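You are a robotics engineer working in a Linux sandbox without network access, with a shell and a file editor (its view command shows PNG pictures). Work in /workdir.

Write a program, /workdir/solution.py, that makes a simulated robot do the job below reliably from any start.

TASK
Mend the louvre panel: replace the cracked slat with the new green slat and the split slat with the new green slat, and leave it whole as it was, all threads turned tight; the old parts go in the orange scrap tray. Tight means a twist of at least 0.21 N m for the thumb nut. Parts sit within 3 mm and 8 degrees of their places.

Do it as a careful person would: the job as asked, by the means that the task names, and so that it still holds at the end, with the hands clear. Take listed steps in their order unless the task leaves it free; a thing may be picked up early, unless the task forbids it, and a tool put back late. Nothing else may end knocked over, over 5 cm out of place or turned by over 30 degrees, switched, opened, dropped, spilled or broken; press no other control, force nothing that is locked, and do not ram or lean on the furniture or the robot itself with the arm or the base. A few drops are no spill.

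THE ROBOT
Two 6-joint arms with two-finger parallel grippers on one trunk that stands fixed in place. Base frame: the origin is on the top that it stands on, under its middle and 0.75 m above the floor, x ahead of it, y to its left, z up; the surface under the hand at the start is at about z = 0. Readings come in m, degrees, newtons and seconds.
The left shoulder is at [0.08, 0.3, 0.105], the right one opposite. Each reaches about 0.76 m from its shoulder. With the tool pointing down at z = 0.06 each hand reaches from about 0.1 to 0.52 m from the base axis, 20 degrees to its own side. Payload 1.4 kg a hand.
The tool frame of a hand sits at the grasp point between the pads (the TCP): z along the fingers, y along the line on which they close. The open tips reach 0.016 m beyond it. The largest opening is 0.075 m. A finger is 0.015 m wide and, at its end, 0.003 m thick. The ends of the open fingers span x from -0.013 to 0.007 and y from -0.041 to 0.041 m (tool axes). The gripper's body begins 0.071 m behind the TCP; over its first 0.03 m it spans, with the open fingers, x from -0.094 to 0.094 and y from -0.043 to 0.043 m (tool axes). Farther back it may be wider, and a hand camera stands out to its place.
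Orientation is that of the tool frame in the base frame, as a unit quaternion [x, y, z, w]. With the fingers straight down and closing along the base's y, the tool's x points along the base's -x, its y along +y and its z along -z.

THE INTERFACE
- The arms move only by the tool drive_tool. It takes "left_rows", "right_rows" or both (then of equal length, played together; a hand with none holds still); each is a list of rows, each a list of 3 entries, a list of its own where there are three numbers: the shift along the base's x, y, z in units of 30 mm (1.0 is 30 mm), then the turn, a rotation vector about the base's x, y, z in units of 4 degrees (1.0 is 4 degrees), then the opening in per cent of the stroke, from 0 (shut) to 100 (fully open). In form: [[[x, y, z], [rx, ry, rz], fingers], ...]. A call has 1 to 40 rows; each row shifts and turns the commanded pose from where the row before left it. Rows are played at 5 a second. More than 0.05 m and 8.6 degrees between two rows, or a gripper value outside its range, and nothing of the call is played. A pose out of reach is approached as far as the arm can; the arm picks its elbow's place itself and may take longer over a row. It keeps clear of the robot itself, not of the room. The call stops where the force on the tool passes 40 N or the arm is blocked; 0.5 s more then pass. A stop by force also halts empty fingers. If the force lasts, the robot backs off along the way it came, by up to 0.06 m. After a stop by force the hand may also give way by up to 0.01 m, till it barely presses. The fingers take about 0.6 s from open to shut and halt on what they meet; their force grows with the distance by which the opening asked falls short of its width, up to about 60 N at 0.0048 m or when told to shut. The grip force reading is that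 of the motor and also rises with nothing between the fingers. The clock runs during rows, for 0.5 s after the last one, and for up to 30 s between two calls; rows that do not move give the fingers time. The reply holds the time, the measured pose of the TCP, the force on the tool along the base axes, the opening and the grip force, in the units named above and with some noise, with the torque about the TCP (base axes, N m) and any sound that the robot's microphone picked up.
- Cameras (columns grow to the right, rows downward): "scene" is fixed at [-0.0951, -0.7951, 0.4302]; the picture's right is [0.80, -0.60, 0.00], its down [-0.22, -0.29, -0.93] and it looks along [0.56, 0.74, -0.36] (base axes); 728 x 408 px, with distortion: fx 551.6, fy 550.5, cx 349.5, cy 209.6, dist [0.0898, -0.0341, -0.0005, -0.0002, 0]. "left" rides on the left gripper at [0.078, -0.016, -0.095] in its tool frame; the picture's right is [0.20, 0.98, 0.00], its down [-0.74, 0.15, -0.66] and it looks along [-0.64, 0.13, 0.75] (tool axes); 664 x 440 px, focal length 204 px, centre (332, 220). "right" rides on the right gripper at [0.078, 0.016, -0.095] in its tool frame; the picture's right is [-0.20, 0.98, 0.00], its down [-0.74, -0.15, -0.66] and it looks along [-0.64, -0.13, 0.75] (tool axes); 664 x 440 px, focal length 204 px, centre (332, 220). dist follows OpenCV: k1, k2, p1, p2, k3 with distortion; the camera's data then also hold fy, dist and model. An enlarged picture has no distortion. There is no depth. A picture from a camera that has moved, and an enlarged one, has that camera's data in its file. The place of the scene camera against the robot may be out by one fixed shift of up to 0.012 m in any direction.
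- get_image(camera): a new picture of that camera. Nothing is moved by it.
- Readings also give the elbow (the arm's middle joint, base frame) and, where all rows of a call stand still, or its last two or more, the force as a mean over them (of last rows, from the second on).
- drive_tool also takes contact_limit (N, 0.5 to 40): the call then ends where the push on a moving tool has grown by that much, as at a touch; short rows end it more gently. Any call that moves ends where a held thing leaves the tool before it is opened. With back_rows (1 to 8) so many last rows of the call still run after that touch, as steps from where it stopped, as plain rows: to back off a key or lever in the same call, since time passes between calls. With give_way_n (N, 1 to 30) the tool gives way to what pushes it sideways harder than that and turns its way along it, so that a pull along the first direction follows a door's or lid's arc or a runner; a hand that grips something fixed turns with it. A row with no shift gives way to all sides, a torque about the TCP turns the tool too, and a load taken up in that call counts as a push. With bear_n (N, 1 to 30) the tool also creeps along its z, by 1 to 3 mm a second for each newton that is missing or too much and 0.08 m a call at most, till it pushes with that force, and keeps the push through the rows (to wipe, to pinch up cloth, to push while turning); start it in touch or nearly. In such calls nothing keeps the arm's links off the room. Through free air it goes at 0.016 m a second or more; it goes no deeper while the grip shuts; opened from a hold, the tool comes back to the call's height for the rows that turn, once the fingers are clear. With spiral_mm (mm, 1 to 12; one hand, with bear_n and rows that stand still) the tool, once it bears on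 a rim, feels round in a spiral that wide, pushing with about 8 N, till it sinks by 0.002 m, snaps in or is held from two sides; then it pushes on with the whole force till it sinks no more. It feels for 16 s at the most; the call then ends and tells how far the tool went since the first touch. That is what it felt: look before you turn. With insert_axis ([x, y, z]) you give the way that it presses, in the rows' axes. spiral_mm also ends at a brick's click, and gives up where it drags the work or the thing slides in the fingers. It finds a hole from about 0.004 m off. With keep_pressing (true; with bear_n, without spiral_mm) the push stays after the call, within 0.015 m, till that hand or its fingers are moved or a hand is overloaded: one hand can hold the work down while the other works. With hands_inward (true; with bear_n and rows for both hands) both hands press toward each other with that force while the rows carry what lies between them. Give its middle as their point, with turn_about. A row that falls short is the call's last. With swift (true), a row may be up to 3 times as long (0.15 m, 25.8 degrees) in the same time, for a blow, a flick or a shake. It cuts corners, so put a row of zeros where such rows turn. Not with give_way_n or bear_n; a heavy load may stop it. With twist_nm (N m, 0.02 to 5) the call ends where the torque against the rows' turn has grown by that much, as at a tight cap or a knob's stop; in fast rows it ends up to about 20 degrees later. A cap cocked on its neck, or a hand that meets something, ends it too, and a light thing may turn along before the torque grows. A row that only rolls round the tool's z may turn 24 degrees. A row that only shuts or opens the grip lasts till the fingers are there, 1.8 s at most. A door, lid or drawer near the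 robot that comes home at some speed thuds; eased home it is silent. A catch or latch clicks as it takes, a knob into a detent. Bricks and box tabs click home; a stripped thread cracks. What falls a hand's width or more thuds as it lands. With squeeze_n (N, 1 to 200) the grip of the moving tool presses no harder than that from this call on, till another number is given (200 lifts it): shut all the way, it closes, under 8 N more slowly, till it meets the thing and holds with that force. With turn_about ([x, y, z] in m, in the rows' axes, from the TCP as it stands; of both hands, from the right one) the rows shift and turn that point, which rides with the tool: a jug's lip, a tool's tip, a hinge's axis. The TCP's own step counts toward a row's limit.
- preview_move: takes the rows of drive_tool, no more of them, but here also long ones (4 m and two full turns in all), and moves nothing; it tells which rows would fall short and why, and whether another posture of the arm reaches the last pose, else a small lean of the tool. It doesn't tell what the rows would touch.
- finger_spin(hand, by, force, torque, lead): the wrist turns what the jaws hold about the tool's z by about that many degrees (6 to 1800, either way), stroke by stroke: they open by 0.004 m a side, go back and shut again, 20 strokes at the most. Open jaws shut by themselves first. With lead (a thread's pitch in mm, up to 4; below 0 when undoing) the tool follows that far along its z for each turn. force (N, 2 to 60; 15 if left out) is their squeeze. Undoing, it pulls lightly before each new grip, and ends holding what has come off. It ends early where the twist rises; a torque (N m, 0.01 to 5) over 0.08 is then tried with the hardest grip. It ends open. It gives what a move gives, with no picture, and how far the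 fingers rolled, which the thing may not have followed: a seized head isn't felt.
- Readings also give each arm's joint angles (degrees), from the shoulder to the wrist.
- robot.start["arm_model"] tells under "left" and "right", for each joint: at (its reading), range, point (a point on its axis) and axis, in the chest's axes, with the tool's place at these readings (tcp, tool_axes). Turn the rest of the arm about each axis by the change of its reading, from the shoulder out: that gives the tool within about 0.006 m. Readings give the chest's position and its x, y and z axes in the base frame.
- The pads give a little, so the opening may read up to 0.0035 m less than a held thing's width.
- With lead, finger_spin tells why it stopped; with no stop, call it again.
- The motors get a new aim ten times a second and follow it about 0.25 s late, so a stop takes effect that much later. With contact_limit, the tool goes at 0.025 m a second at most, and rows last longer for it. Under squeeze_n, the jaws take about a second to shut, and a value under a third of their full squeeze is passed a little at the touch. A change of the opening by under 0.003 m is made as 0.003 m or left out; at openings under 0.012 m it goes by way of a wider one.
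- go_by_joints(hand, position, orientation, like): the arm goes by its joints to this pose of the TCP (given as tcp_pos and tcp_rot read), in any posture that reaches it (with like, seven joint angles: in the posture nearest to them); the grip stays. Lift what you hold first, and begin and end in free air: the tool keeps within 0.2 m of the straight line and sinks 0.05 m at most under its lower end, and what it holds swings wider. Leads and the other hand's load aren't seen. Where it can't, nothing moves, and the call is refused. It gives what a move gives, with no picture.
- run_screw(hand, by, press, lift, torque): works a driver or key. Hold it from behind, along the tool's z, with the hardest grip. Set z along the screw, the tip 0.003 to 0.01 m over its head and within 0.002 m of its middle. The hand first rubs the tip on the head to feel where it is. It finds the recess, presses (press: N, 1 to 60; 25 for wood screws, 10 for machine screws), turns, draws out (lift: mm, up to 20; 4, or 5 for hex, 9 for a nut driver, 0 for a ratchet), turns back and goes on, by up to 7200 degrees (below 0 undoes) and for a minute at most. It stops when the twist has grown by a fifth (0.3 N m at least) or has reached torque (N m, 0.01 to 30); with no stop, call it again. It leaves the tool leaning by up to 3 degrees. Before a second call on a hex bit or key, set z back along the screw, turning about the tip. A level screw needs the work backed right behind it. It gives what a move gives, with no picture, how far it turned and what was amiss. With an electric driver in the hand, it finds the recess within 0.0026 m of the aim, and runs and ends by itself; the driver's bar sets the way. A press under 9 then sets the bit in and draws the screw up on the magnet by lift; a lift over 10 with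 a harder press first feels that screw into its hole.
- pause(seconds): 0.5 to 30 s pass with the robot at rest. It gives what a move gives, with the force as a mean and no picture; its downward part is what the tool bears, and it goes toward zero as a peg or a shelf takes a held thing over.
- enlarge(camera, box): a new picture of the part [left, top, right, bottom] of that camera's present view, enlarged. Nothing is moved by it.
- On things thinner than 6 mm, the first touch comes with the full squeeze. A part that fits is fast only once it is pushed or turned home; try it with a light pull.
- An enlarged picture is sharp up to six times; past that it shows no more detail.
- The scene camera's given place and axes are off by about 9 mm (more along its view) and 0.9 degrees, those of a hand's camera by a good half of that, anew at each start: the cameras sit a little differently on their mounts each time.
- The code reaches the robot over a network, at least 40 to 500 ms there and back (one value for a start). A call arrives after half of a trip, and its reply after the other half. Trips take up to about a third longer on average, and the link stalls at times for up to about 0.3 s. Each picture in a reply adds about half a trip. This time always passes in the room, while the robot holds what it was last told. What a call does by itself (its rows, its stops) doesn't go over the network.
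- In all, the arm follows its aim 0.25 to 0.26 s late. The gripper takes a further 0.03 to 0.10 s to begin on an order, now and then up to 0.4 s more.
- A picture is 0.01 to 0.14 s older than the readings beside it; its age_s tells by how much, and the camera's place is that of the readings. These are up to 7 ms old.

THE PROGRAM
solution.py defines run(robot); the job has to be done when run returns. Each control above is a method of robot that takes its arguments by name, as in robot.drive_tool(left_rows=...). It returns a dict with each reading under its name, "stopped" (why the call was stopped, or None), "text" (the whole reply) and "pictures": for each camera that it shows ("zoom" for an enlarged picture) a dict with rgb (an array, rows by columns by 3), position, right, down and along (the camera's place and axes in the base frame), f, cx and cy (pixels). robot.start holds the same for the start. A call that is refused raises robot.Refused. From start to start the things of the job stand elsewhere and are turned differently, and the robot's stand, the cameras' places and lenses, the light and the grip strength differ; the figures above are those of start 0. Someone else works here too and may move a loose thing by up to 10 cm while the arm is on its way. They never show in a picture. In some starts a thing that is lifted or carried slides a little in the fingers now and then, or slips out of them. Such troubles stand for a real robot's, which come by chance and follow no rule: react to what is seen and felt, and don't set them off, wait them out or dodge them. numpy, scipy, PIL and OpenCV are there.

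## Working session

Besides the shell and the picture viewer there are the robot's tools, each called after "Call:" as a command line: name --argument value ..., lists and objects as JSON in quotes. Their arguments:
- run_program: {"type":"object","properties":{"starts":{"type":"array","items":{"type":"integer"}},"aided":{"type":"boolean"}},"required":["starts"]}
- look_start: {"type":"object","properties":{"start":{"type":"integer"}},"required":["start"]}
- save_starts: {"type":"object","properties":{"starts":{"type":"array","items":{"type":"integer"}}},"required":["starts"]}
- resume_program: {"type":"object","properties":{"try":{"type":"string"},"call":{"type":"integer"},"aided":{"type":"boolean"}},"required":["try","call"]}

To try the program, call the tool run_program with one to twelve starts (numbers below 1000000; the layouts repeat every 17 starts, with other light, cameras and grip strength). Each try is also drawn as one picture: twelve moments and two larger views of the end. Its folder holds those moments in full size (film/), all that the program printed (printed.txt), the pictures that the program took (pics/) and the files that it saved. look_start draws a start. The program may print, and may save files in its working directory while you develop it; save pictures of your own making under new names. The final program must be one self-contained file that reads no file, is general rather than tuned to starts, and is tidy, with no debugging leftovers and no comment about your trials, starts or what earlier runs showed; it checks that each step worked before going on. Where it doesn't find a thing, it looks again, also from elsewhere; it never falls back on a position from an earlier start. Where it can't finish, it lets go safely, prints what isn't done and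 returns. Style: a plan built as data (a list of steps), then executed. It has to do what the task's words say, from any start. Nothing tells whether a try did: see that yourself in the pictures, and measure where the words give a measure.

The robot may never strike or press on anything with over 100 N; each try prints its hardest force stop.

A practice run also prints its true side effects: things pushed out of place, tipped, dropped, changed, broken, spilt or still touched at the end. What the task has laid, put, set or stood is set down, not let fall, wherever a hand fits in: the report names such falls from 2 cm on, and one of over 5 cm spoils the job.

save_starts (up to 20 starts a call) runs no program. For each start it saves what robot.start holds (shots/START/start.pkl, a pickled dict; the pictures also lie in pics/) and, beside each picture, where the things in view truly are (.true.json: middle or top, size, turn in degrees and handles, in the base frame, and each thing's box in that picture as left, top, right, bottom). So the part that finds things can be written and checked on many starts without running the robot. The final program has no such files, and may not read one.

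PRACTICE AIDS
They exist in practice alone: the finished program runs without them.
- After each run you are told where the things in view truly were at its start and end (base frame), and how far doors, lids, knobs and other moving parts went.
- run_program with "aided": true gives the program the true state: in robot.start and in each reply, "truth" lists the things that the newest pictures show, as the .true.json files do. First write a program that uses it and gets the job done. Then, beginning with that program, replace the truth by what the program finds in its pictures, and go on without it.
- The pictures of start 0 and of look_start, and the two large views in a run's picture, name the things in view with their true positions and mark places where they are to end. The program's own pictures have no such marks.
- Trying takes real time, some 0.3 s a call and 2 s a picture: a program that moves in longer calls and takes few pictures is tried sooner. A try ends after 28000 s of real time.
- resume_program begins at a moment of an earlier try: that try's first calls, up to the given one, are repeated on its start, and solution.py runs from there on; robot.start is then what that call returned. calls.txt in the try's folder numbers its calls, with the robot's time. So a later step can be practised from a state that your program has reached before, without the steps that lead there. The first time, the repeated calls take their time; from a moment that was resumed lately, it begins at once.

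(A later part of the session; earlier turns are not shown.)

```bash
cd /workdir; cat src/d_arm.py src/e_room.py
```

```text
# ---------------------------------------------------------------- an arm

JOINTS = [0, 1, 3, 4, 5, 6]
STROKE = 0.075
STILL = np.zeros(6)
CLEAR = 0.095
STIFFNESS = 2500
UP = np.array([0.0, 0.0, 1.0])
TIP_MARK = (0.0060, 0.0016, 0.0145)


class Arm:
    """One arm. Poses given to it and by it are true ones: its calibration corrects the readings."""

    def __init__(self, robot, side):
        self.robot, self.side = robot, side
        start = robot.start
        model, chest = start["arm_model"][side], np.array(start["chest position"])
        self.model_joints = np.radians(model["at"])[JOINTS]
        self.limits = np.radians(model["range"])[JOINTS]
        self.pivots = np.array(model["point"])[JOINTS] + chest
        self.axes = np.array(model["axis"])[JOINTS]
        self.model_tool = shift(*(np.array(model["tcp"]) + chest))
        self.model_tool[:3, :3] = Rotation.from_matrix(np.transpose(model["tool_axes"])).as_matrix()
        self.note(start)
        self.given_mount = self.mount = inv(self.read) @ camera_pose(start["pictures"][side])
        self.errors, self.base = np.zeros(12), np.eye(4)
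        self.fingers = 100.0
        self.held = self.in_hand = self.grip = None

    def note(self, reply):
        side = self.side
        self.read = shift(*reply[side + "_tcp_pos"])
        self.read[:3, :3] = Rotation.from_quat(reply[side + "_tcp_rot"]).as_matrix()
        self.joints = np.radians(reply[side + "_joint angles"])[JOINTS]
        self.opening = reply[side + "_opening"]
        self.force, self.torque = np.array(reply[side + "_ft_force"]), np.array(reply[side + "_torque"])
        return reply

    # kinematics

    def forward(self, joints):
        """The tool's pose and the Jacobian at these joint angles."""
        T, pivots, axes = np.eye(4), [], []
        turns = Rotation.from_rotvec(self.axes * (joints - self.model_joints)[:, None]).as_matrix()
        for pivot, axis, R in zip(self.pivots, self.axes, turns):
            pivots.append(apply(T, pivot))
            axes.append(T[:3, :3] @ axis)
            T = T @ np.r_[np.c_[R, pivot - R @ pivot], [[0, 0, 0, 1]]]
        T = T @ self.model_tool
        return T, np.c_[np.cross(axes, T[:3, 3] - pivots), axes].T

    def solve(self, goal):
        """Joint angles that come nearest to a pose, position first, and the pose that they give."""
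        joints, scale = self.joints.copy(), np.repeat([1, 0.05], 3)
        low, high = self.limits.T + np.radians([[1], [-1]])
        T, J = self.forward(joints)
        joints[-1] = (joints[-1] + gap(T, goal)[3:] @ J[3:, -1] + np.pi) % (2 * np.pi) - np.pi
        joints = np.clip(joints, low, high)
        for _ in range(60):
            T, J = self.forward(joints)
            miss, J = gap(T, goal) * scale, J * scale[:, None]
            pull = J.T @ miss
            J = J * ~((joints <= low) & (pull < 0) | (joints >= high) & (pull > 0))
            step = np.linalg.solve(J.T @ J + 1e-5 * np.eye(6), J.T @ miss)
            if np.abs(step).max() < 2e-4:
                break
            joints = np.clip(joints + step * min(1, 0.3 / np.abs(step).max()), low, high)
        return joints, T

    def correction(self, joints):
        """The motion from the read pose to the true one: each joint has an offset and a slope."""
        true_joints = joints + self.errors[:6] + self.errors[6:] * (joints - self.model_joints)
        return self.base @ self.forward(true_joints)[0] @ inv(self.forward(joints)[0])

    def true_pose(self, read, joints):
        return self.correction(joints) @ read

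    def read_pose(self, true):
        """What the readings will be at a true pose."""
        read = true
        for _ in range(2):
            read = inv(self.correction(self.solve(read)[0])) @ true
        return read

    def aim(self, true):
        """The readings to aim at for a true pose, or for the nearest one in reach."""
        read = self.read_pose(true)
        nearest = self.solve(read)[1]
        return read if distance(read, nearest) < 0.5 * MM else nearest

    @property
    def tool(self):
        return self.true_pose(self.read, self.joints)

    def reaches(self, goal):
        read = self.read_pose(goal)
        return distance(read, self.solve(read)[1]) < 0.5 * MM

    # motion

    def row(self, step=STILL, fingers=None):
        fingers = self.fingers if fingers is None else fingers
        return [list(step[:3] / 0.03), list(np.degrees(step[3:]) / 4), fingers]

    def drive(self, rows, **options):
        reply = self.note(self.robot.drive_tool(**{self.side + "_rows": rows}, **options))
        if self.held and abs(self.opening - self.grip.width) > 3 * MM:
            raise Slipped(f"a {self.held[0]} slipped out of the fingers")
        return reply

    def head_for(self, read_goal, pace, gain=1.0, **options):
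        step = gap(self.read, read_goal) * gain
        n = max(np.linalg.norm(step[:3]) / pace, np.linalg.norm(step[3:]) / np.radians(8), 1)
        n = min(int(np.ceil(n)), 39)
        return self.drive([self.row(step / n)] * n + [self.row()], **options)

    def move(self, goal, within=5 * MM, pace=0.025):
        """Go straight to a pose through free air and settle there."""
        read_goal = self.aim(goal)
        for attempt in range(3 if within > MM else 5):
            reply = self.head_for(read_goal, pace, 1.0 if attempt < 2 else 0.6)
            if reply["stopped"]:
                raise Failed(f"the {self.side} arm was stopped on its way: {reply['stopped']}")
            if distance(self.read, read_goal) < within:
                break

    def travel(self, goal, within=5 * MM):
        """Go up, across and down to a pose."""
        height = max(CLEAR, min(self.tool[2, 3], goal[2, 3]))
        if distance(at_height(self.tool, 0), at_height(goal, 0)) > 0.012:
            if self.tool[2, 3] < height - 0.01:
                self.move(at_height(self.tool, height), within=0.02)
            if goal[2, 3] < height - 0.01:
                self.move(at_height(goal, height), within=0.02)
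        self.move(goal, within)

    def pull(self, way, limit=9.0):
        """Shift the tool by a vector; tell whether something holds it back."""
        return bool(self.head_for(self.aim(shift(*way) @ self.tool), 4 * MM, contact_limit=limit)["stopped"])

    def creep(self, goal, way, step=2.5 * MM, steer=True):
        """Go in short steps along a direction up to a pose; stop and tell where something resists."""
        for _ in range(40):
            left = (goal - self.tool)[:3, 3] @ way
            if left < 0.5 * MM:
                break
            if steer:
                ahead = shift(*(-way * max(left - step, 0))) @ goal
            else:
                ahead = shift(*(way * min(left, step))) @ self.tool
            self.head_for(self.aim(ahead), 4 * MM)
            if -self.force @ way > 3 or np.linalg.norm(self.torque) > 0.13:
                return True
        return False

    def ease(self, way):
        """Take back most of the push after a touch."""
        self.drive([self.row(np.r_[way * min(self.force @ way + 1, 0) / STIFFNESS, 0, 0, 0])])

    def wiggle(self, radius, yaw):
        """Feel round in widening circles, rocking about the upright."""
        a = np.linspace(0, 4 * np.pi, 21)
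        reach = np.sin(np.pi * np.linspace(0, 1, 21) ** 1.5) ** 0.7
        path = np.c_[radius * np.cos(a), radius * np.sin(a), np.zeros((21, 3)), np.radians(yaw) * np.sin(1.5 * a)] * reach[:, None]
        self.drive([self.row(step) for step in np.diff(path, axis=0)] + [self.row()])

    def set_fingers(self, opening, **options):
        self.fingers = float(np.clip(100 * opening / STROKE, 0, 100))
        self.drive([self.row()] * 2, **options)

    def rows_through(self, poses, fingers):
        reads = [self.read_pose(pose) for pose in poses]
        return [self.row(gap(a, b), fingers) for a, b in zip(reads, reads[1:])]

    # seeing

    def look(self):
        view = View(self.robot.get_image(camera=self.side)["pictures"][self.side], self)
        self.read, self.plain_view = view.read, view
        return view

    def zoom(self, points, margin=12):
        """An enlarged picture of these points in the room."""
        plain = self.plain_view
        pixels = plain.pixels(apply(inv(self.tool @ self.mount), points))
        low, high = pixels.min(0) - margin, pixels.max(0) + margin
        half = plain.size / 2 * np.clip(((high - low) / plain.size).max(), 1 / 6, 1)
        middle = np.clip((low + high) / 2, half, plain.size - half)
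        window = [int(round(v)) for v in (*(middle - half), *(middle + half))]
        return View(self.robot.enlarge(camera=self.side, box=window)["pictures"]["zoom"], self)

    def tip_marks(self, opening):
        x, y, z = TIP_MARK
        return np.array([(x, s * (opening / 2 + y), z) for s in both(1)])

    def find_tips(self, view):
        """Pixels of the two fingertips against the bare table."""
        marks = apply(inv(self.mount), self.tip_marks(view.opening))
        image = view.image
        warmth = image[..., 0] - image[..., 2]
        tips = []
        for pixel, scale in zip(view.pixels(marks), view.f / marks[:, 2]):
            half = int(0.014 * scale)
            u, v = np.maximum(pixel.astype(int) - half, 0)
            window = warmth[v:v + 2 * half, u:u + 2 * half]
            table, finger = np.median(window[:4]), np.percentile(window, 2)
            dark = window < (table + finger) / 2
            labels = cv2.connectedComponents(np.uint8(dark))[1]
            rim = labels[-1][labels[-1] > 0]
            if table - finger < 25 or not len(rim):
                return None
            rows, columns = np.nonzero(labels == np.bincount(rim).argmax())
            top = rows < rows.min() + 1.4 * MM * scale
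            tips.append((u + columns[top].mean() + 0.5, v + rows[top].mean() + 0.5))
        return np.array(tips)

    def calibrate_mount(self):
        """Find where the camera sits on the hand from the fingertips at two openings."""
        self.look()
        sightings = []
        for opening in (0.03, STROKE):
            self.set_fingers(opening)
            view = self.zoom(apply(self.tool, self.tip_marks(STROKE)), margin=30)
            tips = self.find_tips(view)
            if tips is None:
                return False
            sightings.append((view, tips))

        def mount(x):
            return shift(*x[:3]) @ self.given_mount @ from_twist(np.r_[0, 0, 0, x[3:]])

        def misses(x):
            seen = [view.pixels(apply(inv(mount(x)), self.tip_marks(view.opening))) - tips for view, tips in sightings]
            return np.r_[np.ravel(seen), x[:3] / 0.006, x[3:] / np.radians(0.3)]

        result = least_squares(misses, np.zeros(6), x_scale=0.01)
        if np.abs(result.fun[:8]).max() > 2.0:
            return False
        self.mount = mount(result.x)
        return True

    def calibrate_joints(self, sightings):
        """Find the joint errors from [(view, pose of one still, level thing in that view's camera)]."""
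        first = sightings[0][0].camera @ sightings[0][1]
        spread = np.radians(np.repeat([2.5, 0.5], 6))

        def misses(x):
            self.errors = x[3:]
            thing = flat(x[0], x[1], np.degrees(x[2]))
            out = [gap(view.tool, thing @ inv(seen) @ inv(self.mount)) for view, seen in sightings]
            return np.r_[np.ravel(out / np.repeat([0.8 * MM, np.radians(0.2)], 3)), x[3:] / spread]

        start = np.r_[first[:2, 3], np.radians(heading(first)), self.errors]
        result = least_squares(misses, start, x_scale=0.01, loss="soft_l1", f_scale=1.5)
        misfit = np.sqrt(np.mean(misses(result.x) ** 2))
        return flat(*result.x[:2], np.degrees(result.x[2])), misfit



# ---------------------------------------------------------------- finding things

NEAR, FAR = -1, 1
FRAME, TRAY, REST = ("frame", 0), ("tray", 0), ("rest", 0)
NEW_SLATS = [("slat", "new 0"), ("slat", "new 1")]
SEATS = {**{("nut", s): shift(s * STUD_X, 0, STRIP_TOP) for s in both(1)},
         **{("strip", s): shift(s * STUD_X, 0, RAIL_TOP) for s in both(1)},
         **{("slat", i): shift(0, y, SLAT_Z) for i, y in enumerate(SLAT_Y)}}
SOLIDS = {"frame": frame_solids(), "tray": tray_solids(), "rest": [],
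          "nut": nut_solids(), "strip": strip_solids(), "slat": slat_solids()}
FOOTPRINTS = {"frame": (0.105, 0.15), "tray": (0.115, 0.075), "rest": (0.1, 0.065),
              "nut": (0.014, 0.014), "strip": (0.0145, 0.148), "slat": (0.086, 0.022)}

# How a thing shows from above: its colour, its pattern at a height, and its pose over that pattern.
Look = namedtuple("Look", "tell patches height yaws pose")
LOOKS = {
    "frame": Look(is_green, [(0.125, 0.17, -1), (0.105, 0.15, 1), (0.075, 0.124, 0)], STRIP_TOP, range(-60, 61, 4), shift()),
    "tray": Look(is_orange, [(0.135, 0.095, -1), (0.115, 0.075, 1)], 0.02, range(-88, 91, 4), shift()),
    "strip": Look(is_green, [(0.026, 0.165, -1), (0.0145, 0.148, 1)], 0.008, range(-180, 0, 3), shift()),
    "nut": Look(is_brass, [(0.021, 0.021, -1), (0.016, 0.016, 0), (0.011, 0.011, 1)], 0.014, [0], shift()),
    "slat": Look(is_green, [(0.1, 0.034, -1), (0.086, 0.022, 0), (0.073, 0.02, 1)], 0.009, range(-88, 91, 4),
                 shift(z=0.0075) @ turn(x=90 - SLAT_LEAN)),
    "racked slat": Look(is_green, [(0.1, 0.032, -1), (0.086, 0.022, 0), (0.073, 0.012, 1)], REST_Z, range(-60, 61, 4),
                        shift(z=REST_Z)),
}
SURE, LIKELY, FAINT = 0.55, 0.35, 0.15
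CELL = 0.004
TABLE = np.dstack([*np.mgrid[0.06:0.5:CELL, -0.56:0.56:CELL], np.zeros((110, 280))])
LOOKOUT, ELBOW_ROOM = 0.19, 0.16
HOMES = {"right": flat(0.25, -0.40, 0, 0.16) @ DOWN, "left": flat(0.24, 0.42, 0, 0.16) @ DOWN}


class Room:
    """What is known of the table: the poses of things, what sits in the frame, and where the top is bare."""

    def __init__(self, arms):
        self.arms = arms
        self.pose = {}
        self.seated = set(SEATS)
        self.bare = np.zeros(TABLE.shape[:2], bool)

    def solids(self, thing):
        parts = sorted(self.seated) if thing == FRAME else []
        return SOLIDS[thing[0]] + [solid for part in parts for solid in moved(SOLIDS[part[0]], SEATS[part])]

    def loads(self, without=None):
        return [solid for arm in self.arms if arm.held not in (None, without)
                for solid in moved(SOLIDS[arm.held[0]], arm.tool @ arm.in_hand)]

    def scenery(self, without=None):
        return self.loads(without) + [solid for thing, pose in self.pose.items() if thing != without
                                      for solid in moved(self.solids(thing), pose)]

    def survey(self, arm, x, y):
        """Look down on a place from high up, and note where the table is bare."""
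        shoulder_x, shoulder_y = arm.pivots[0, :2]
        nearest = max(0.17, shoulder_x + np.sqrt(max(ELBOW_ROOM ** 2 - (y - shoulder_y) ** 2, 0)))
        arm.travel(flat(np.clip(x - 0.08, nearest, 0.3), y, 0, LOOKOUT) @ DOWN, within=0.02)
        view = arm.look()
        colours, seen = view.colours(TABLE, self.scenery())
        self.bare[seen] = is_bare(colours[seen])
        return view

    def candidates(self, view, thing, look, around, reach, count=4):
        """Poses [(share, pose)] at which a thing may be seen, the best fitting first."""
        known = [pose[:2, 3] for other, pose in self.pose.items() if other != thing and other[0] == thing[0]]
        fits = []
        for score, place in search(view, look, around, reach, self.loads(), count):
            if score > 0.3 and all(np.linalg.norm(place[:2, 3] - other) > 0.02 for other in known):
                spread = (12, 12, 12, 5, 5, 5) if thing == FRAME else (8, 8, 4, 12 if thing[0] == "slat" else 2, 2, 4)
                pose, share = fit([view], self.solids(thing), place @ look.pose, spread, self.scenery(thing), (12, 8, 4, 3, 1.5))
                fits.append((share, pose))
                if share > SURE:
                    break
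        return sorted(fits, key=lambda found: -found[0])

    def find(self, arm, thing, around, looks=None):
        """Look for a thing from above, first around a place and then from elsewhere; return the view."""
        x, y = around
        for dx, dy, reach in ((0, 0, 0.14), (-0.04, -0.07, 0.2), (0.04, 0.07, 0.2), (0, -0.16, 0.35), (0, 0.16, 0.35)):
            view = self.survey(arm, x + dx, y + dy)
            for look in looks or [thing[0]]:
                for share, pose in self.candidates(view, thing, LOOKS[look], around, reach)[:1]:
                    if share > LIKELY:
                        self.pose[thing] = pose
                        return view
        raise Failed(f"a {thing[0]} is not to be seen")

    def sight(self, thing, views, enough=FAINT):
        """Bring a thing's pose up to date from close by; False if it is not where it was."""
        before = self.pose[thing]
        if thing[0] != "slat":
            before = level(before, before[2, 3] * (thing[0] in ("nut", "strip")))
        spread = (5, 5, 3, 4 if thing[0] == "slat" else 1, 1, 0.1 if thing[0] == "nut" else 3)
        pose, share = fit(views, self.solids(thing), before, spread, self.scenery(thing))
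        seen = share > SURE or (share > enough and distance(before, pose, lever=0.08) < 5 * MM)
        if seen:
            self.pose[thing] = pose
        return seen

    def views_of(self, arm, thing):
        view = arm.look()
        return [arm.zoom(apply(self.pose[thing], SOLIDS["nut"][0].corners)) if thing[0] == "nut" else view]

    def approach(self, arm, thing, stance, looks=None, within=3 * MM):
        """Go to the pose stance(pose of a thing), and see the thing from there."""
        for enough in (LIKELY, FAINT, FAINT, FAINT):
            arm.travel(stance(self.pose[thing]), within)
            if self.sight(thing, self.views_of(arm, thing), enough):
                return
            self.find(arm, thing, self.pose[thing][:2, 3], looks)
        raise Failed(f"a {thing[0]} does not stay in sight")

    def free_spot(self, footprint, wish, room, usable):
        """A level pose near a wished one at which a footprint has bare table around it."""
        free = self.bare.copy()
        for thing, pose in self.pose.items():
            free &= (np.abs(apply(inv(level(pose)), TABLE)[..., :2]) > FOOTPRINTS[thing[0]]).any(-1)
        clearance = cv2.distanceTransform(np.uint8(free), cv2.DIST_L2, 5) * CELL
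        radius = int(np.hypot(*footprint) / CELL) + 1
        cells = np.dstack([*np.mgrid[-radius:radius + 1, -radius:radius + 1] * CELL, np.zeros((2 * radius + 1,) * 2)])
        away = np.linalg.norm(TABLE[..., :2] - wish[:2, 3], axis=-1)
        yaws, scores = heading(wish) + np.array([0, -8, 8, -16, 16]), []
        for yaw in yaws:
            covered = (np.abs(apply(turn(z=-yaw), cells)[..., :2]) <= footprint).all(-1)
            least = cv2.erode(clearance, np.uint8(covered), borderValue=0)
            scores.append(np.where(least > 0, np.minimum(least, room) - 0.08 * away - 1e-4 * abs(yaw - yaws[0]), -1))
        scores = np.array(scores)
        for _ in range(30):
            k, i, j = np.unravel_index(scores.argmax(), scores.shape)
            spot = flat(*TABLE[i, j, :2], yaws[k])
            if scores[k, i, j] > -1 and usable(spot):
                return spot
            scores[:, np.linalg.norm(TABLE - TABLE[i, j], axis=-1) < 0.015] = -1
        return None
```

```bash
cd /workdir; cat src/f_job.py src/g_plan.py
```

```text
# ---------------------------------------------------------------- the job

# A way to hold a part: the tool's pose in the part's axes, the opening before the grip, and the width held.
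Grip = namedtuple("Grip", "tool gap width")
GRIPS = {
    "nut": Grip(flat(0, 0, 90, 0.018) @ DOWN, 0.038, 0.0268),
    "strip": Grip(flat(0, -0.012, 90, 0.0188) @ DOWN, 0.038, 0.028),
    "slat": Grip(turn(x=SLAT_LEAN) @ shift(-0.015, 0, 0.0197) @ DOWN, 0.016, 0.005),
}
SIDE_GRIP = Grip(shift(z=0.0095) @ DOWN, 0.06, 0.042)
PAD_PLANE = np.array([1, 0, 1, 0, 1, 0])
TURNING_HEIGHT, CARRYING_HEIGHT = 0.0225, 0.074
PITCH, THREAD = MM, 6 * MM
LOOSEN, TIGHTEN = (-45, 135), (135, -45)
TIGHT = 0.33


def raised(pose, height):
    return shift(z=height) @ pose


class Job:
    def __init__(self, robot):
        self.right, self.left = Arm(robot, "right"), Arm(robot, "left")
        self.room = Room([self.right, self.left])
        self.damaged = []
        self.unscrewed = set()

    @property
    def frame(self):
        return self.room.pose[FRAME]

    def hover(self, place, within=3 * MM):
        """Take the right hand to a pose that is given in the frame's axes, and see the frame from there."""
        self.room.approach(self.right, FRAME, lambda frame: level(frame) @ place, within=within)

    def go_home(self, arm):
        arm.travel(HOMES[arm.side], within=0.02)

    # getting ready

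    def first_sight(self, arm, stance, around):
        """Find the frame with an arm whose wrist may be off by some degrees; return the view, if it is there."""
        arm.errors = np.zeros(12)
        arm.travel(stance, within=0.02)
        view, found = arm.look(), []
        for wrist in ((0, 0), (4, 0), (-4, 0), (0, 4), (0, -4), (4, 4), (4, -4), (-4, 4), (-4, -4)):
            arm.errors[3:5] = np.radians(wrist)
            found += [(share, inv(view.camera) @ pose)
                      for share, pose in self.room.candidates(view, FRAME, LOOKS["frame"], around, 0.2, count=1)]
        arm.errors = np.zeros(12)
        share, seen = max(found, key=lambda entry: entry[0], default=(0, None))
        if share < LIKELY:
            return None
        self.room.pose[FRAME] = arm.calibrate_joints([(view, seen)])[0]
        return view, seen

    def calibrate_mount(self, arm, places):
        for place in places:
            arm.travel(place @ shift(z=0.07) @ DOWN, within=0.02)
            if arm.calibrate_mount():
                return
        raise Failed(f"the {arm.side} fingertips are not to be seen")

    def calibrate_joints(self, arm, first, viewpoints):
        """Look at the frame from several sides; tell whether the views agree."""
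        room, sightings, misfit = self.room, [first], np.inf
        for x, y, z, yaw, roll in viewpoints:
            arm.travel(self.frame @ flat(x, y, yaw, z) @ turn(x=roll) @ DOWN, within=0.02)
            view = arm.look()
            pose, share = fit([view], room.solids(FRAME), self.frame, (10, 10, 10, 3, 3, 3), reaches=(10, 5, 3, 1.5))
            if share > LIKELY:
                sightings.append((view, inv(view.camera) @ pose))
                room.pose[FRAME], misfit = arm.calibrate_joints(sightings)
        print("DEV", len(sightings), misfit, np.degrees(arm.errors).round(2), fmt6(gap(arm.given_mount, arm.mount)))
        return len(sightings) > len(viewpoints) / 2 + 1 and misfit < 2

    def calibrate_right(self):
        arm = self.right
        viewpoints = [(-0.09, -0.02, 0.11, -20, 0), (-0.08, 0, 0.11, 90, 0), (0.07, 0, 0.10, 80, 0), (0.07, 0, 0.10, 0, 0),
                      (0, 0.10, 0.12, 0, 35), (0, -0.06, 0.12, 0, 35), (-0.04, 0.08, 0.14, 0, 0)]
        bare_places = [flat(-0.02, 0.175, 90), flat(-0.04, -0.225), flat(-0.02, -0.26, 90), flat(-0.04, 0.23)]
        for x, y in ((0.26, -0.17), (0.22, -0.24), (0.29, -0.10), (0.26, -0.33), (0.26, 0.0)):
            first = self.first_sight(arm, flat(x, y, 0, LOOKOUT) @ DOWN, (x + 0.08, y))
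            if first:
                self.calibrate_mount(arm, [self.frame @ place for place in bare_places])
                self.room.pose[FRAME] = arm.calibrate_joints([first])[0]
                if self.calibrate_joints(arm, first, viewpoints):
                    return
        raise Failed("the right arm does not get a clear sight of the frame")

    def calibrate_left(self):
        arm, room = self.left, self.room
        self.go_home(self.right)
        self.calibrate_mount(arm, [flat(x, y) for x, y in ((0.27, 0.36), (0.16, 0.06), (0.38, 0.02), (0.2, 0.45))])
        viewpoints = [(-0.1, 0.15, 0.11, -30, 0), (-0.04, 0.05, 0.13, 0, -30), (-0.12, 0.2, 0.12, -55, 0),
                      (-0.02, 0.2, 0.12, 0, -35), (-0.1, 0.15, 0.12, 30, 0)]
        frame = level(self.frame)
        for x, y in ((-0.1, 0.14), (-0.06, 0.1), (-0.12, 0.18)):
            first = self.first_sight(arm, frame @ flat(x, y, -10, 0.17) @ DOWN, frame[:2, 3])
            if first and self.calibrate_joints(arm, first, viewpoints):
                arm.base, room.pose[FRAME] = frame @ inv(self.frame), frame
                return
        raise Failed("the left arm does not get a clear sight of the frame")

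    def find_damage(self):
        """Cracks show as lines that are not green on a slat's upper face."""
        x, z = np.mgrid[-0.06:0.06:0.002, -0.012:0.0141:0.001]
        face = apply(turn(x=SLAT_LEAN), np.dstack([x, np.full_like(x, 0.0032), z]))
        for y in (0.09, 0.03, 0.14):
            self.hover(flat(-0.05, y, 0, 0.14) @ DOWN, within=0.01)
            cracked = []
            for i in range(len(SLAT_Y)):
                colours, seen = self.right.plain_view.colours(apply(self.frame @ SEATS["slat", i], face), self.room.scenery())
                cracked.append(np.mean(greenness(colours[seen]) < 0) if seen.sum() > 50 else 0.0)
            order = np.argsort(cracked)[::-1]
            print("DEV", np.round(cracked, 3))
            if cracked[order[1]] > 0.02 + 3 * cracked[order[2]]:
                self.damaged = [("slat", int(i)) for i in sorted(order[:2], reverse=True)]
                return
        raise Failed("the two damaged slats cannot be told from the others")

    def find_supplies(self):
        room = self.room
        room.find(self.left, TRAY, (0.3, 0.34))
        for slat in NEW_SLATS:
            room.find(self.left, slat, (0.3, 0.2), ["racked slat"])
        near, far = sorted((room.pose[slat] for slat in NEW_SLATS), key=lambda pose: pose[1, 3])
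        room.pose.update({NEW_SLATS[0]: near, NEW_SLATS[1]: far, REST: level(near) @ shift(y=0.5 * distance(near, far))})
        self.go_home(self.left)

    # taking hold and letting go

    def close_on(self, arm, part, pose, grip, axes=None):
        """Shut the fingers on a part at a pose; the pads centre and square it."""
        axes = pose if axes is None else axes
        off = to_twist(inv(arm.tool) @ axes @ grip.tool)
        arm.set_fingers(0)
        if abs(arm.opening - grip.width) > 3 * MM:
            arm.set_fingers(grip.gap)
            arm.pull(-0.04 * arm.tool[:3, 2])
            raise Slipped(f"the fingers did not get hold of a {part[0]}")
        arm.held, arm.grip = part, grip
        arm.in_hand = from_twist(off * PAD_PLANE) @ inv(grip.tool) @ inv(axes) @ pose
        print("DEV gripped", fmt6(off), arm.opening)
        self.room.pose.pop(part, None)
        self.room.seated.discard(part)

    def inspect_hold(self, arm, enough=FAINT):
        """See in close pictures how the held part lies in the fingers."""
        kind, plain = arm.held[0], arm.look()
        in_hand = from_twist(to_twist(arm.in_hand @ arm.grip.tool) * PAD_PLANE) @ inv(arm.grip.tool)
        if kind == "slat":
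            views = [arm.zoom(apply(arm.tool @ in_hand, [(-0.095, 0, 0), (-0.02, 0, 0)]), margin=10)]
        else:
            views = [arm.zoom(apply(arm.tool @ in_hand, SOLIDS["nut"][0].corners))] + [plain] * (kind == "strip")
        tool = views[0].tool
        spread = (3, 0.3, 5, 0.1, 0.3 if kind == "nut" else 1.5, 0.3)
        pose, share = fit(views, moved(SOLIDS[kind], in_hand), tool, spread, self.room.scenery(arm.held))
        print("DEV in hand", fmt(arm.in_hand @ arm.grip.tool), "->", fmt(inv(tool) @ pose @ in_hand @ arm.grip.tool), "%.2f" % share)
        if share > enough:
            arm.in_hand = inv(tool) @ pose @ in_hand
        return share > enough

    def let_go(self, arm, back):
        """Open the fingers and draw them back along their length; return the part's pose."""
        pose, arm.held = arm.tool @ arm.in_hand, None
        arm.set_fingers(arm.grip.gap)
        arm.pull(-back * arm.tool[:3, 2])
        return pose

    def set_down(self, arm, pose):
        """Carry the held part to a pose on something and lower it until it touches."""
        goal = pose @ inv(arm.in_hand)
        arm.travel(raised(goal, 0.014), within=3 * MM)
        touched = arm.creep(raised(goal, -0.01), -UP, step=3 * MM)
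        print("DEV set down", touched, fmt6(gap(goal, arm.tool)), arm.force, arm.torque)
        arm.ease(-UP)

    def lift(self, arm, height):
        if arm.pull(height * UP):
            raise Failed(f"a {arm.held[0]} is stuck")

    def reach_in(self, arm, goal):
        """Go the last way to a grip along the fingers."""
        arm.move(goal @ shift(z=-0.025), within=2 * MM)
        if arm.creep(goal, goal[:3, 2], step=5 * MM):
            arm.ease(goal[:3, 2])

    def pick_up(self, arm, part, grip, axes=lambda pose: pose, looks=None):
        """Pick up a loose part; axes(pose) gives the axes in which the grip is meant."""
        room = self.room
        arm.set_fingers(grip.gap)
        room.approach(arm, part, lambda pose: axes(pose) @ grip.tool @ shift(z=-0.05), looks)
        arm.move(axes(room.pose[part]) @ grip.tool @ shift(z=-0.03), within=2 * MM)
        room.sight(part, room.views_of(arm, part), LIKELY)
        pose = room.pose[part]
        goal = axes(pose) @ grip.tool
        if grip is SIDE_GRIP:
            self.reach_in(arm, raised(goal, 0.003))
            arm.creep(raised(goal, -0.006), -UP, step=1.5 * MM)
            arm.ease(-UP)
        else:
            self.reach_in(arm, goal)
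        self.close_on(arm, part, axes(pose) if part[0] == "nut" else pose, grip, axes(pose))
        self.lift(arm, 0.02 if part[0] == "nut" else 0.04)

    def take_out(self, part):
        """Take a strip or a slat out of the frame."""
        arm, grip = self.right, GRIPS[part[0]]
        place = SEATS[part] @ grip.tool
        arm.set_fingers(grip.gap)
        self.hover(place @ shift(z=-0.05))
        arm.move(self.frame @ place @ shift(z=-0.028), within=2 * MM)
        self.room.sight(FRAME, [arm.look()])
        self.reach_in(arm, self.frame @ place)
        self.close_on(arm, part, self.frame @ SEATS[part], grip)
        self.lift(arm, 0.04)

    def put_in(self, seat, lead_in, rests_at, slack, bias):
        """Lower the held part from lead_in above its seat until it rests, feeling round where it catches."""
        arm = self.right

        def tool(height):
            return raised(SEATS[seat], height) @ bias @ inv(arm.in_hand)

        def height():
            print("DEV seat", fmt(inv(self.frame @ SEATS[seat]) @ arm.tool @ arm.in_hand), arm.force, arm.torque)
            return (inv(self.frame @ SEATS[seat]) @ arm.tool @ arm.in_hand)[2, 3]

        for _ in range(4):
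            self.hover(tool(lead_in + 0.012))
            self.inspect_hold(arm, LIKELY)
            arm.move(self.frame @ tool(lead_in + 0.008), within=2 * MM)
            self.room.sight(FRAME, [arm.look()])
            arm.creep(self.frame @ tool(lead_in), -UP, step=4 * MM)
            height()
            bottom = self.frame @ tool(rests_at - 0.006)
            arm.creep(bottom, -UP)
            for radius in (1.5, 2.5, 3.5, 3.5):
                if height() < rests_at + 2 * MM:
                    break
                arm.wiggle(radius * MM, 0.3 * radius)
                if arm.force[2] < 4:
                    arm.creep(bottom, -UP, steer=False)
            if height() < rests_at + slack:
                arm.ease(-UP)
                self.let_go(arm, 0.03)
                self.room.seated.add(seat)
                return
            self.lift(arm, lead_in + 0.01 - height())
        raise Failed(f"a {seat[0]} does not go into its seat")

    def spot_for(self, footprint, wish, room, grip):
        """A bare place near a wished one where the right hand can lay a part."""
        def usable(spot):
            return self.right.reaches(spot @ grip) and self.right.reaches(raised(spot @ grip, 0.06))

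        for dy in (0, -0.08, 0.08):
            self.room.survey(self.right, wish[0, 3] - 0.05, wish[1, 3] + dy)
            spot = self.room.free_spot(footprint, wish, room, usable)
            print("DEV spot", None if spot is None else fmt(spot))
            if spot is not None:
                return spot
        raise Failed("there is no free place on the table")

    def lay_aside(self, spot):
        part = self.right.held
        self.set_down(self.right, spot)
        pose = self.let_go(self.right, 0.035)
        self.room.pose[part] = level(pose, pose[2, 3] - spot[2, 3]) @ LOOKS[part[0]].pose

    def recover(self, arm):
        """Find out where a part has got to that slipped out of the fingers."""
        room, part, pose = self.room, arm.held, arm.tool @ arm.in_hand
        print("DEV SLIP", part, fmt(pose), "in frame", fmt(inv(self.frame) @ pose))
        arm.held = None
        arm.set_fingers(STROKE)
        arm.look()
        arm.move(at_height(arm.tool, max(0.13, arm.tool[2, 3])), within=0.02)
        for yaw, roll in ((0, 25), (0, -15), (80, 0)):
            arm.travel(flat(pose[0, 3] - 0.02, pose[1, 3]) @ turn(x=roll) @ flat(0, 0, yaw, 0.15) @ DOWN, within=0.02)
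            arm.look()
            half = np.add(FOOTPRINTS[part[0]], 0.05)
            arm.zoom(apply(level(pose, 0.02), [(x, y, 0) for x in both(half[0]) for y in both(half[1])]))
        print("DEV", truth(part[0]))
        if part in SEATS and np.linalg.norm(gap(pose, self.frame @ SEATS[part])[:2]) < 0.01:
            room.seated.add(part)
            return
        room.find(arm, part, pose[:2, 3])

    # nuts

    def over_stud(self, side, height, yaw):
        return self.frame @ SEATS["nut", side] @ flat(0, 0, yaw, TURNING_HEIGHT + height) @ DOWN

    def follow_frame(self, side):
        """The frame creeps while a nut is turned."""
        screen = cylinder(side * STUD_X, 0, 0.016, (STRIP_TOP, 0.06), HAND).moved(self.frame)
        pose, share = fit([self.right.look()], self.room.solids(FRAME), level(self.frame), (5, 5, 3, 1, 1, 3), [screen])
        if share > FAINT:
            self.room.pose[FRAME] = pose

    def stroke_rows(self, side, height, yaws, home, count):
        """Go to the nut; return the rows that turn it, drawing the frame toward home, and those that come back."""
        arm = self.right
        self.follow_frame(side)
        arm.move(self.over_stud(side, height, yaws[0]), within=1.5 * MM, pace=5 * MM)
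        draw = (home - self.frame @ SEATS["nut", side])[:2, 3]
        draw = np.r_[draw * min(1, 2 * MM / (np.linalg.norm(draw) + 1e-9)), PITCH * (yaws[1] - yaws[0]) / 360]
        path = [shift(*(u * draw)) @ self.over_stud(side, height, yaws[0] + u * (yaws[1] - yaws[0]))
                for u in np.linspace(0, 1, count + 1)]
        return [arm.row(fingers=0)] + arm.rows_through(path, 0) + [arm.row(fingers=0)]

    def turn_back(self, side, height, yaw):
        """Open the fingers and turn them round the nut."""
        arm = self.right
        path = [self.over_stud(side, height, a) for a in np.linspace(self.hand_yaw(), yaw, 9)]
        if arm.drive([arm.row(), *arm.rows_through(path, arm.fingers), arm.row()], swift=True)["stopped"]:
            raise Failed("the hand was stopped beside a nut")

    def hand_yaw(self):
        return (heading(inv(self.frame) @ self.right.tool @ inv(DOWN)) + 135) % 360 - 135

    def nut_corner(self, side, spot):
        """Nuts go along their strip and never across the louvres, where a fall would lose them."""
        y = np.clip((inv(self.frame) @ spot)[1, 3], -0.18, 0.18)
        return level(self.frame) @ flat(side * STUD_X, y, 90, CARRYING_HEIGHT) @ DOWN

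    def take_off_nut(self, side):
        arm, nut, grip = self.right, ("nut", side), GRIPS["nut"]
        if nut not in self.room.seated:
            return
        wish = level(self.frame) @ shift(-0.155, 0.04) if side == NEAR else flat(0.46, -0.39, heading(self.frame))
        spot = self.spot_for((0.02, 0.02), wish, 0.025, grip.tool)
        arm.set_fingers(grip.gap)
        self.hover(SEATS[nut] @ flat(0, 0, LOOSEN[0], 0.048) @ DOWN)
        home = self.frame @ SEATS[nut]
        strokes = 0 if nut in self.unscrewed else round(2 * THREAD / PITCH) + 1
        for _ in range(6):
            for left in range(strokes, 0, -1):
                height = THREAD - (left - 1) * PITCH / 2
                arm.drive(self.stroke_rows(side, height, LOOSEN, home, 10), swift=True)
                self.turn_back(side, height, LOOSEN[0] if left > 1 else 90)
            self.follow_frame(side)
            arm.move(self.over_stud(side, THREAD, 90), pace=5 * MM)
            loose = raised(self.frame @ SEATS[nut], THREAD)
            arm.move(loose @ grip.tool, within=MM, pace=5 * MM)
            self.close_on(arm, nut, loose, grip)
            if not arm.pull(0.013 * UP, limit=5):
                self.unscrewed.add(nut)
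                arm.move(self.nut_corner(side, spot), within=0.01, pace=0.015)
                arm.move(at_height(spot @ grip.tool, CARRYING_HEIGHT), within=0.01, pace=0.015)
                arm.move(raised(spot @ grip.tool, 0.02))
                self.inspect_hold(arm)
                return self.lay_aside(spot)
            arm.held, strokes = None, 2
            self.room.seated.add(nut)
            arm.set_fingers(grip.gap)
            self.turn_back(side, THREAD, LOOSEN[0])
        raise Failed("a nut does not come off")

    def put_on_nut(self, side):
        arm, nut = self.right, ("nut", side)
        if nut in self.room.seated:
            return
        self.pick_up(arm, nut, GRIPS["nut"], lambda pose: flat(*pose[:2, 3], heading(self.frame), pose[2, 3]))
        self.inspect_hold(arm)
        arm.move(at_height(arm.tool, CARRYING_HEIGHT + 0.003), within=0.005)
        for corner in (self.nut_corner(side, arm.tool), self.nut_corner(side, self.frame)):
            arm.move(raised(corner, 0.003), within=0.008, pace=0.015)
        self.put_in(nut, STUD_TOP - STRIP_TOP + 2 * MM, THREAD, 2.5 * MM, shift())

    def twist_home(self, side, height):
        """Turn the gripped nut on in small steps; tell whether it has got tight."""
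        arm, twists = self.right, [0]
        for count in range(25):
            yaw = self.hand_yaw()
            if yaw < TIGHTEN[1] - 5 or (count > 4 and np.mean(twists[-3:]) < 0.08):
                break
            arm.drive(arm.rows_through([self.over_stud(side, height, a) for a in (yaw, yaw - 2)], 0) + [arm.row(fingers=0)] * 3)
            arm.look()
            print("DEV tighten %.1f" % self.hand_yaw(), arm.force, arm.torque, truth("frame"), truth("nut"))
            twists.append(arm.torque[2])
            if np.mean(twists[-2:]) > TIGHT:
                return True
        return False

    def tighten_nut(self, side):
        arm, nut = self.right, ("nut", side)
        self.hover(SEATS[nut] @ flat(0, 0, TIGHTEN[0], 0.055) @ DOWN)
        home = self.frame @ SEATS[nut]
        for count in range(22):
            height = max(THREAD - count * PITCH / 2, 0)
            stopped = arm.drive(self.stroke_rows(side, height, TIGHTEN, home, 30), twist_nm=0.12)["stopped"]
            print("DEV stroke", count, "%.1f" % self.hand_yaw(), arm.torque, truth("nut"))
            if stopped and self.twist_home(side, height):
                arm.set_fingers(GRIPS["nut"].gap)
                arm.pull(0.03 * UP)
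                return
            self.turn_back(side, height, TIGHTEN[0])
        raise Failed("a nut does not get tight")

    # strips

    def take_off_strip(self, side):
        strip = ("strip", side)
        if strip not in self.room.seated:
            return
        spot = self.spot_for((0.0145, 0.148), flat(0.27, -0.42 + 0.035 * side, -90), 0.02, GRIPS["strip"].tool)
        self.take_out(strip)
        self.right.travel(flat(0.3, -0.27, 45, CLEAR) @ DOWN, within=0.02)
        self.right.travel(raised(spot @ GRIPS["strip"].tool, 0.03))
        self.inspect_hold(self.right)
        self.lay_aside(spot)

    def put_on_strip(self, side):
        strip = ("strip", side)
        if strip in self.room.seated:
            return
        self.pick_up(self.right, strip, GRIPS["strip"], lambda pose: level(pose, pose[2, 3]))
        self.inspect_hold(self.right)
        self.right.travel(flat(0.3, -0.27, 45, CLEAR) @ DOWN, within=0.02)
        self.put_in(strip, STUD_TOP - RAIL_TOP + 2 * MM, 0, 2.5 * MM, shift(side * 0.4 * MM))

    # slats

    def show_slat(self):
        """Hold a slat beside the frame, where it stands out against the table."""
        self.right.travel(level(self.frame) @ shift(-0.03, 0.19, 0.08) @ inv(self.right.in_hand), within=0.02)
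        self.inspect_hold(self.right)

    def take_out_slat(self, k):
        slat, upright = self.damaged[k], shift(0, 0.008, 0.0185)
        if slat not in self.room.seated:
            return
        spot = self.spot_for((0.09, 0.036), level(self.frame) @ shift(-0.02, 0.2), 0.03, upright @ GRIPS["slat"].tool)
        self.take_out(slat)
        self.show_slat()
        self.lay_aside(spot @ upright)
        self.room.pose[slat] = spot @ LOOKS["slat"].pose

    def scrap_slat(self, k):
        arm, room, slat = self.left, self.room, self.damaged[k]
        self.go_home(self.right)
        self.pick_up(arm, slat, SIDE_GRIP, lambda pose: level(pose, pose[2, 3]))
        place = shift(0, 0.03 - 0.06 * k, TRAY_FLOOR)
        room.approach(arm, TRAY, lambda tray: flat(tray[0, 3] - 0.05, tray[1, 3] - 0.18, 0, 0.14) @ DOWN, within=0.01)
        goal = level(room.pose[TRAY]) @ place @ shift(z=0.0075) @ SIDE_GRIP.tool
        self.set_down(arm, goal @ arm.in_hand)
        arm.grip = SIDE_GRIP._replace(gap=0.049)
        room.pose["slat", f"old {k}"] = self.let_go(arm, 0.05)
        self.go_home(arm)
        arm.look()

    def put_in_slat(self, k):
        self.pick_up(self.right, NEW_SLATS[k], GRIPS["slat"], looks=["racked slat"])
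        self.show_slat()
        self.put_in(self.damaged[k], 0.028, 0, 6 * MM, shift())
        self.room.sight(FRAME, [self.right.look()])



PLAN = [
    ("calibrate the right arm", Job.calibrate_right),
    ("find the damaged slats", Job.find_damage),
    ("calibrate the left arm", Job.calibrate_left),
    ("find the new slats and the tray", Job.find_supplies),
    ("take off the near nut", Job.take_off_nut, NEAR),
    ("take off the far nut", Job.take_off_nut, FAR),
    ("take off the near strip", Job.take_off_strip, NEAR),
    ("take off the far strip", Job.take_off_strip, FAR),
    ("take out the first damaged slat", Job.take_out_slat, 0),
    ("lay it in the scrap tray", Job.scrap_slat, 0),
    ("put a new slat in its place", Job.put_in_slat, 0),
    ("take out the second damaged slat", Job.take_out_slat, 1),
    ("lay it in the scrap tray", Job.scrap_slat, 1),
    ("put a new slat in its place", Job.put_in_slat, 1),
    ("put on the far strip", Job.put_on_strip, FAR),
    ("put on the near strip", Job.put_on_strip, NEAR),
    ("put on the far nut", Job.put_on_nut, FAR),
    ("tighten the far nut", Job.tighten_nut, FAR),
    ("put on the near nut", Job.put_on_nut, NEAR),
    ("tighten the near nut", Job.tighten_nut, NEAR),
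]
```

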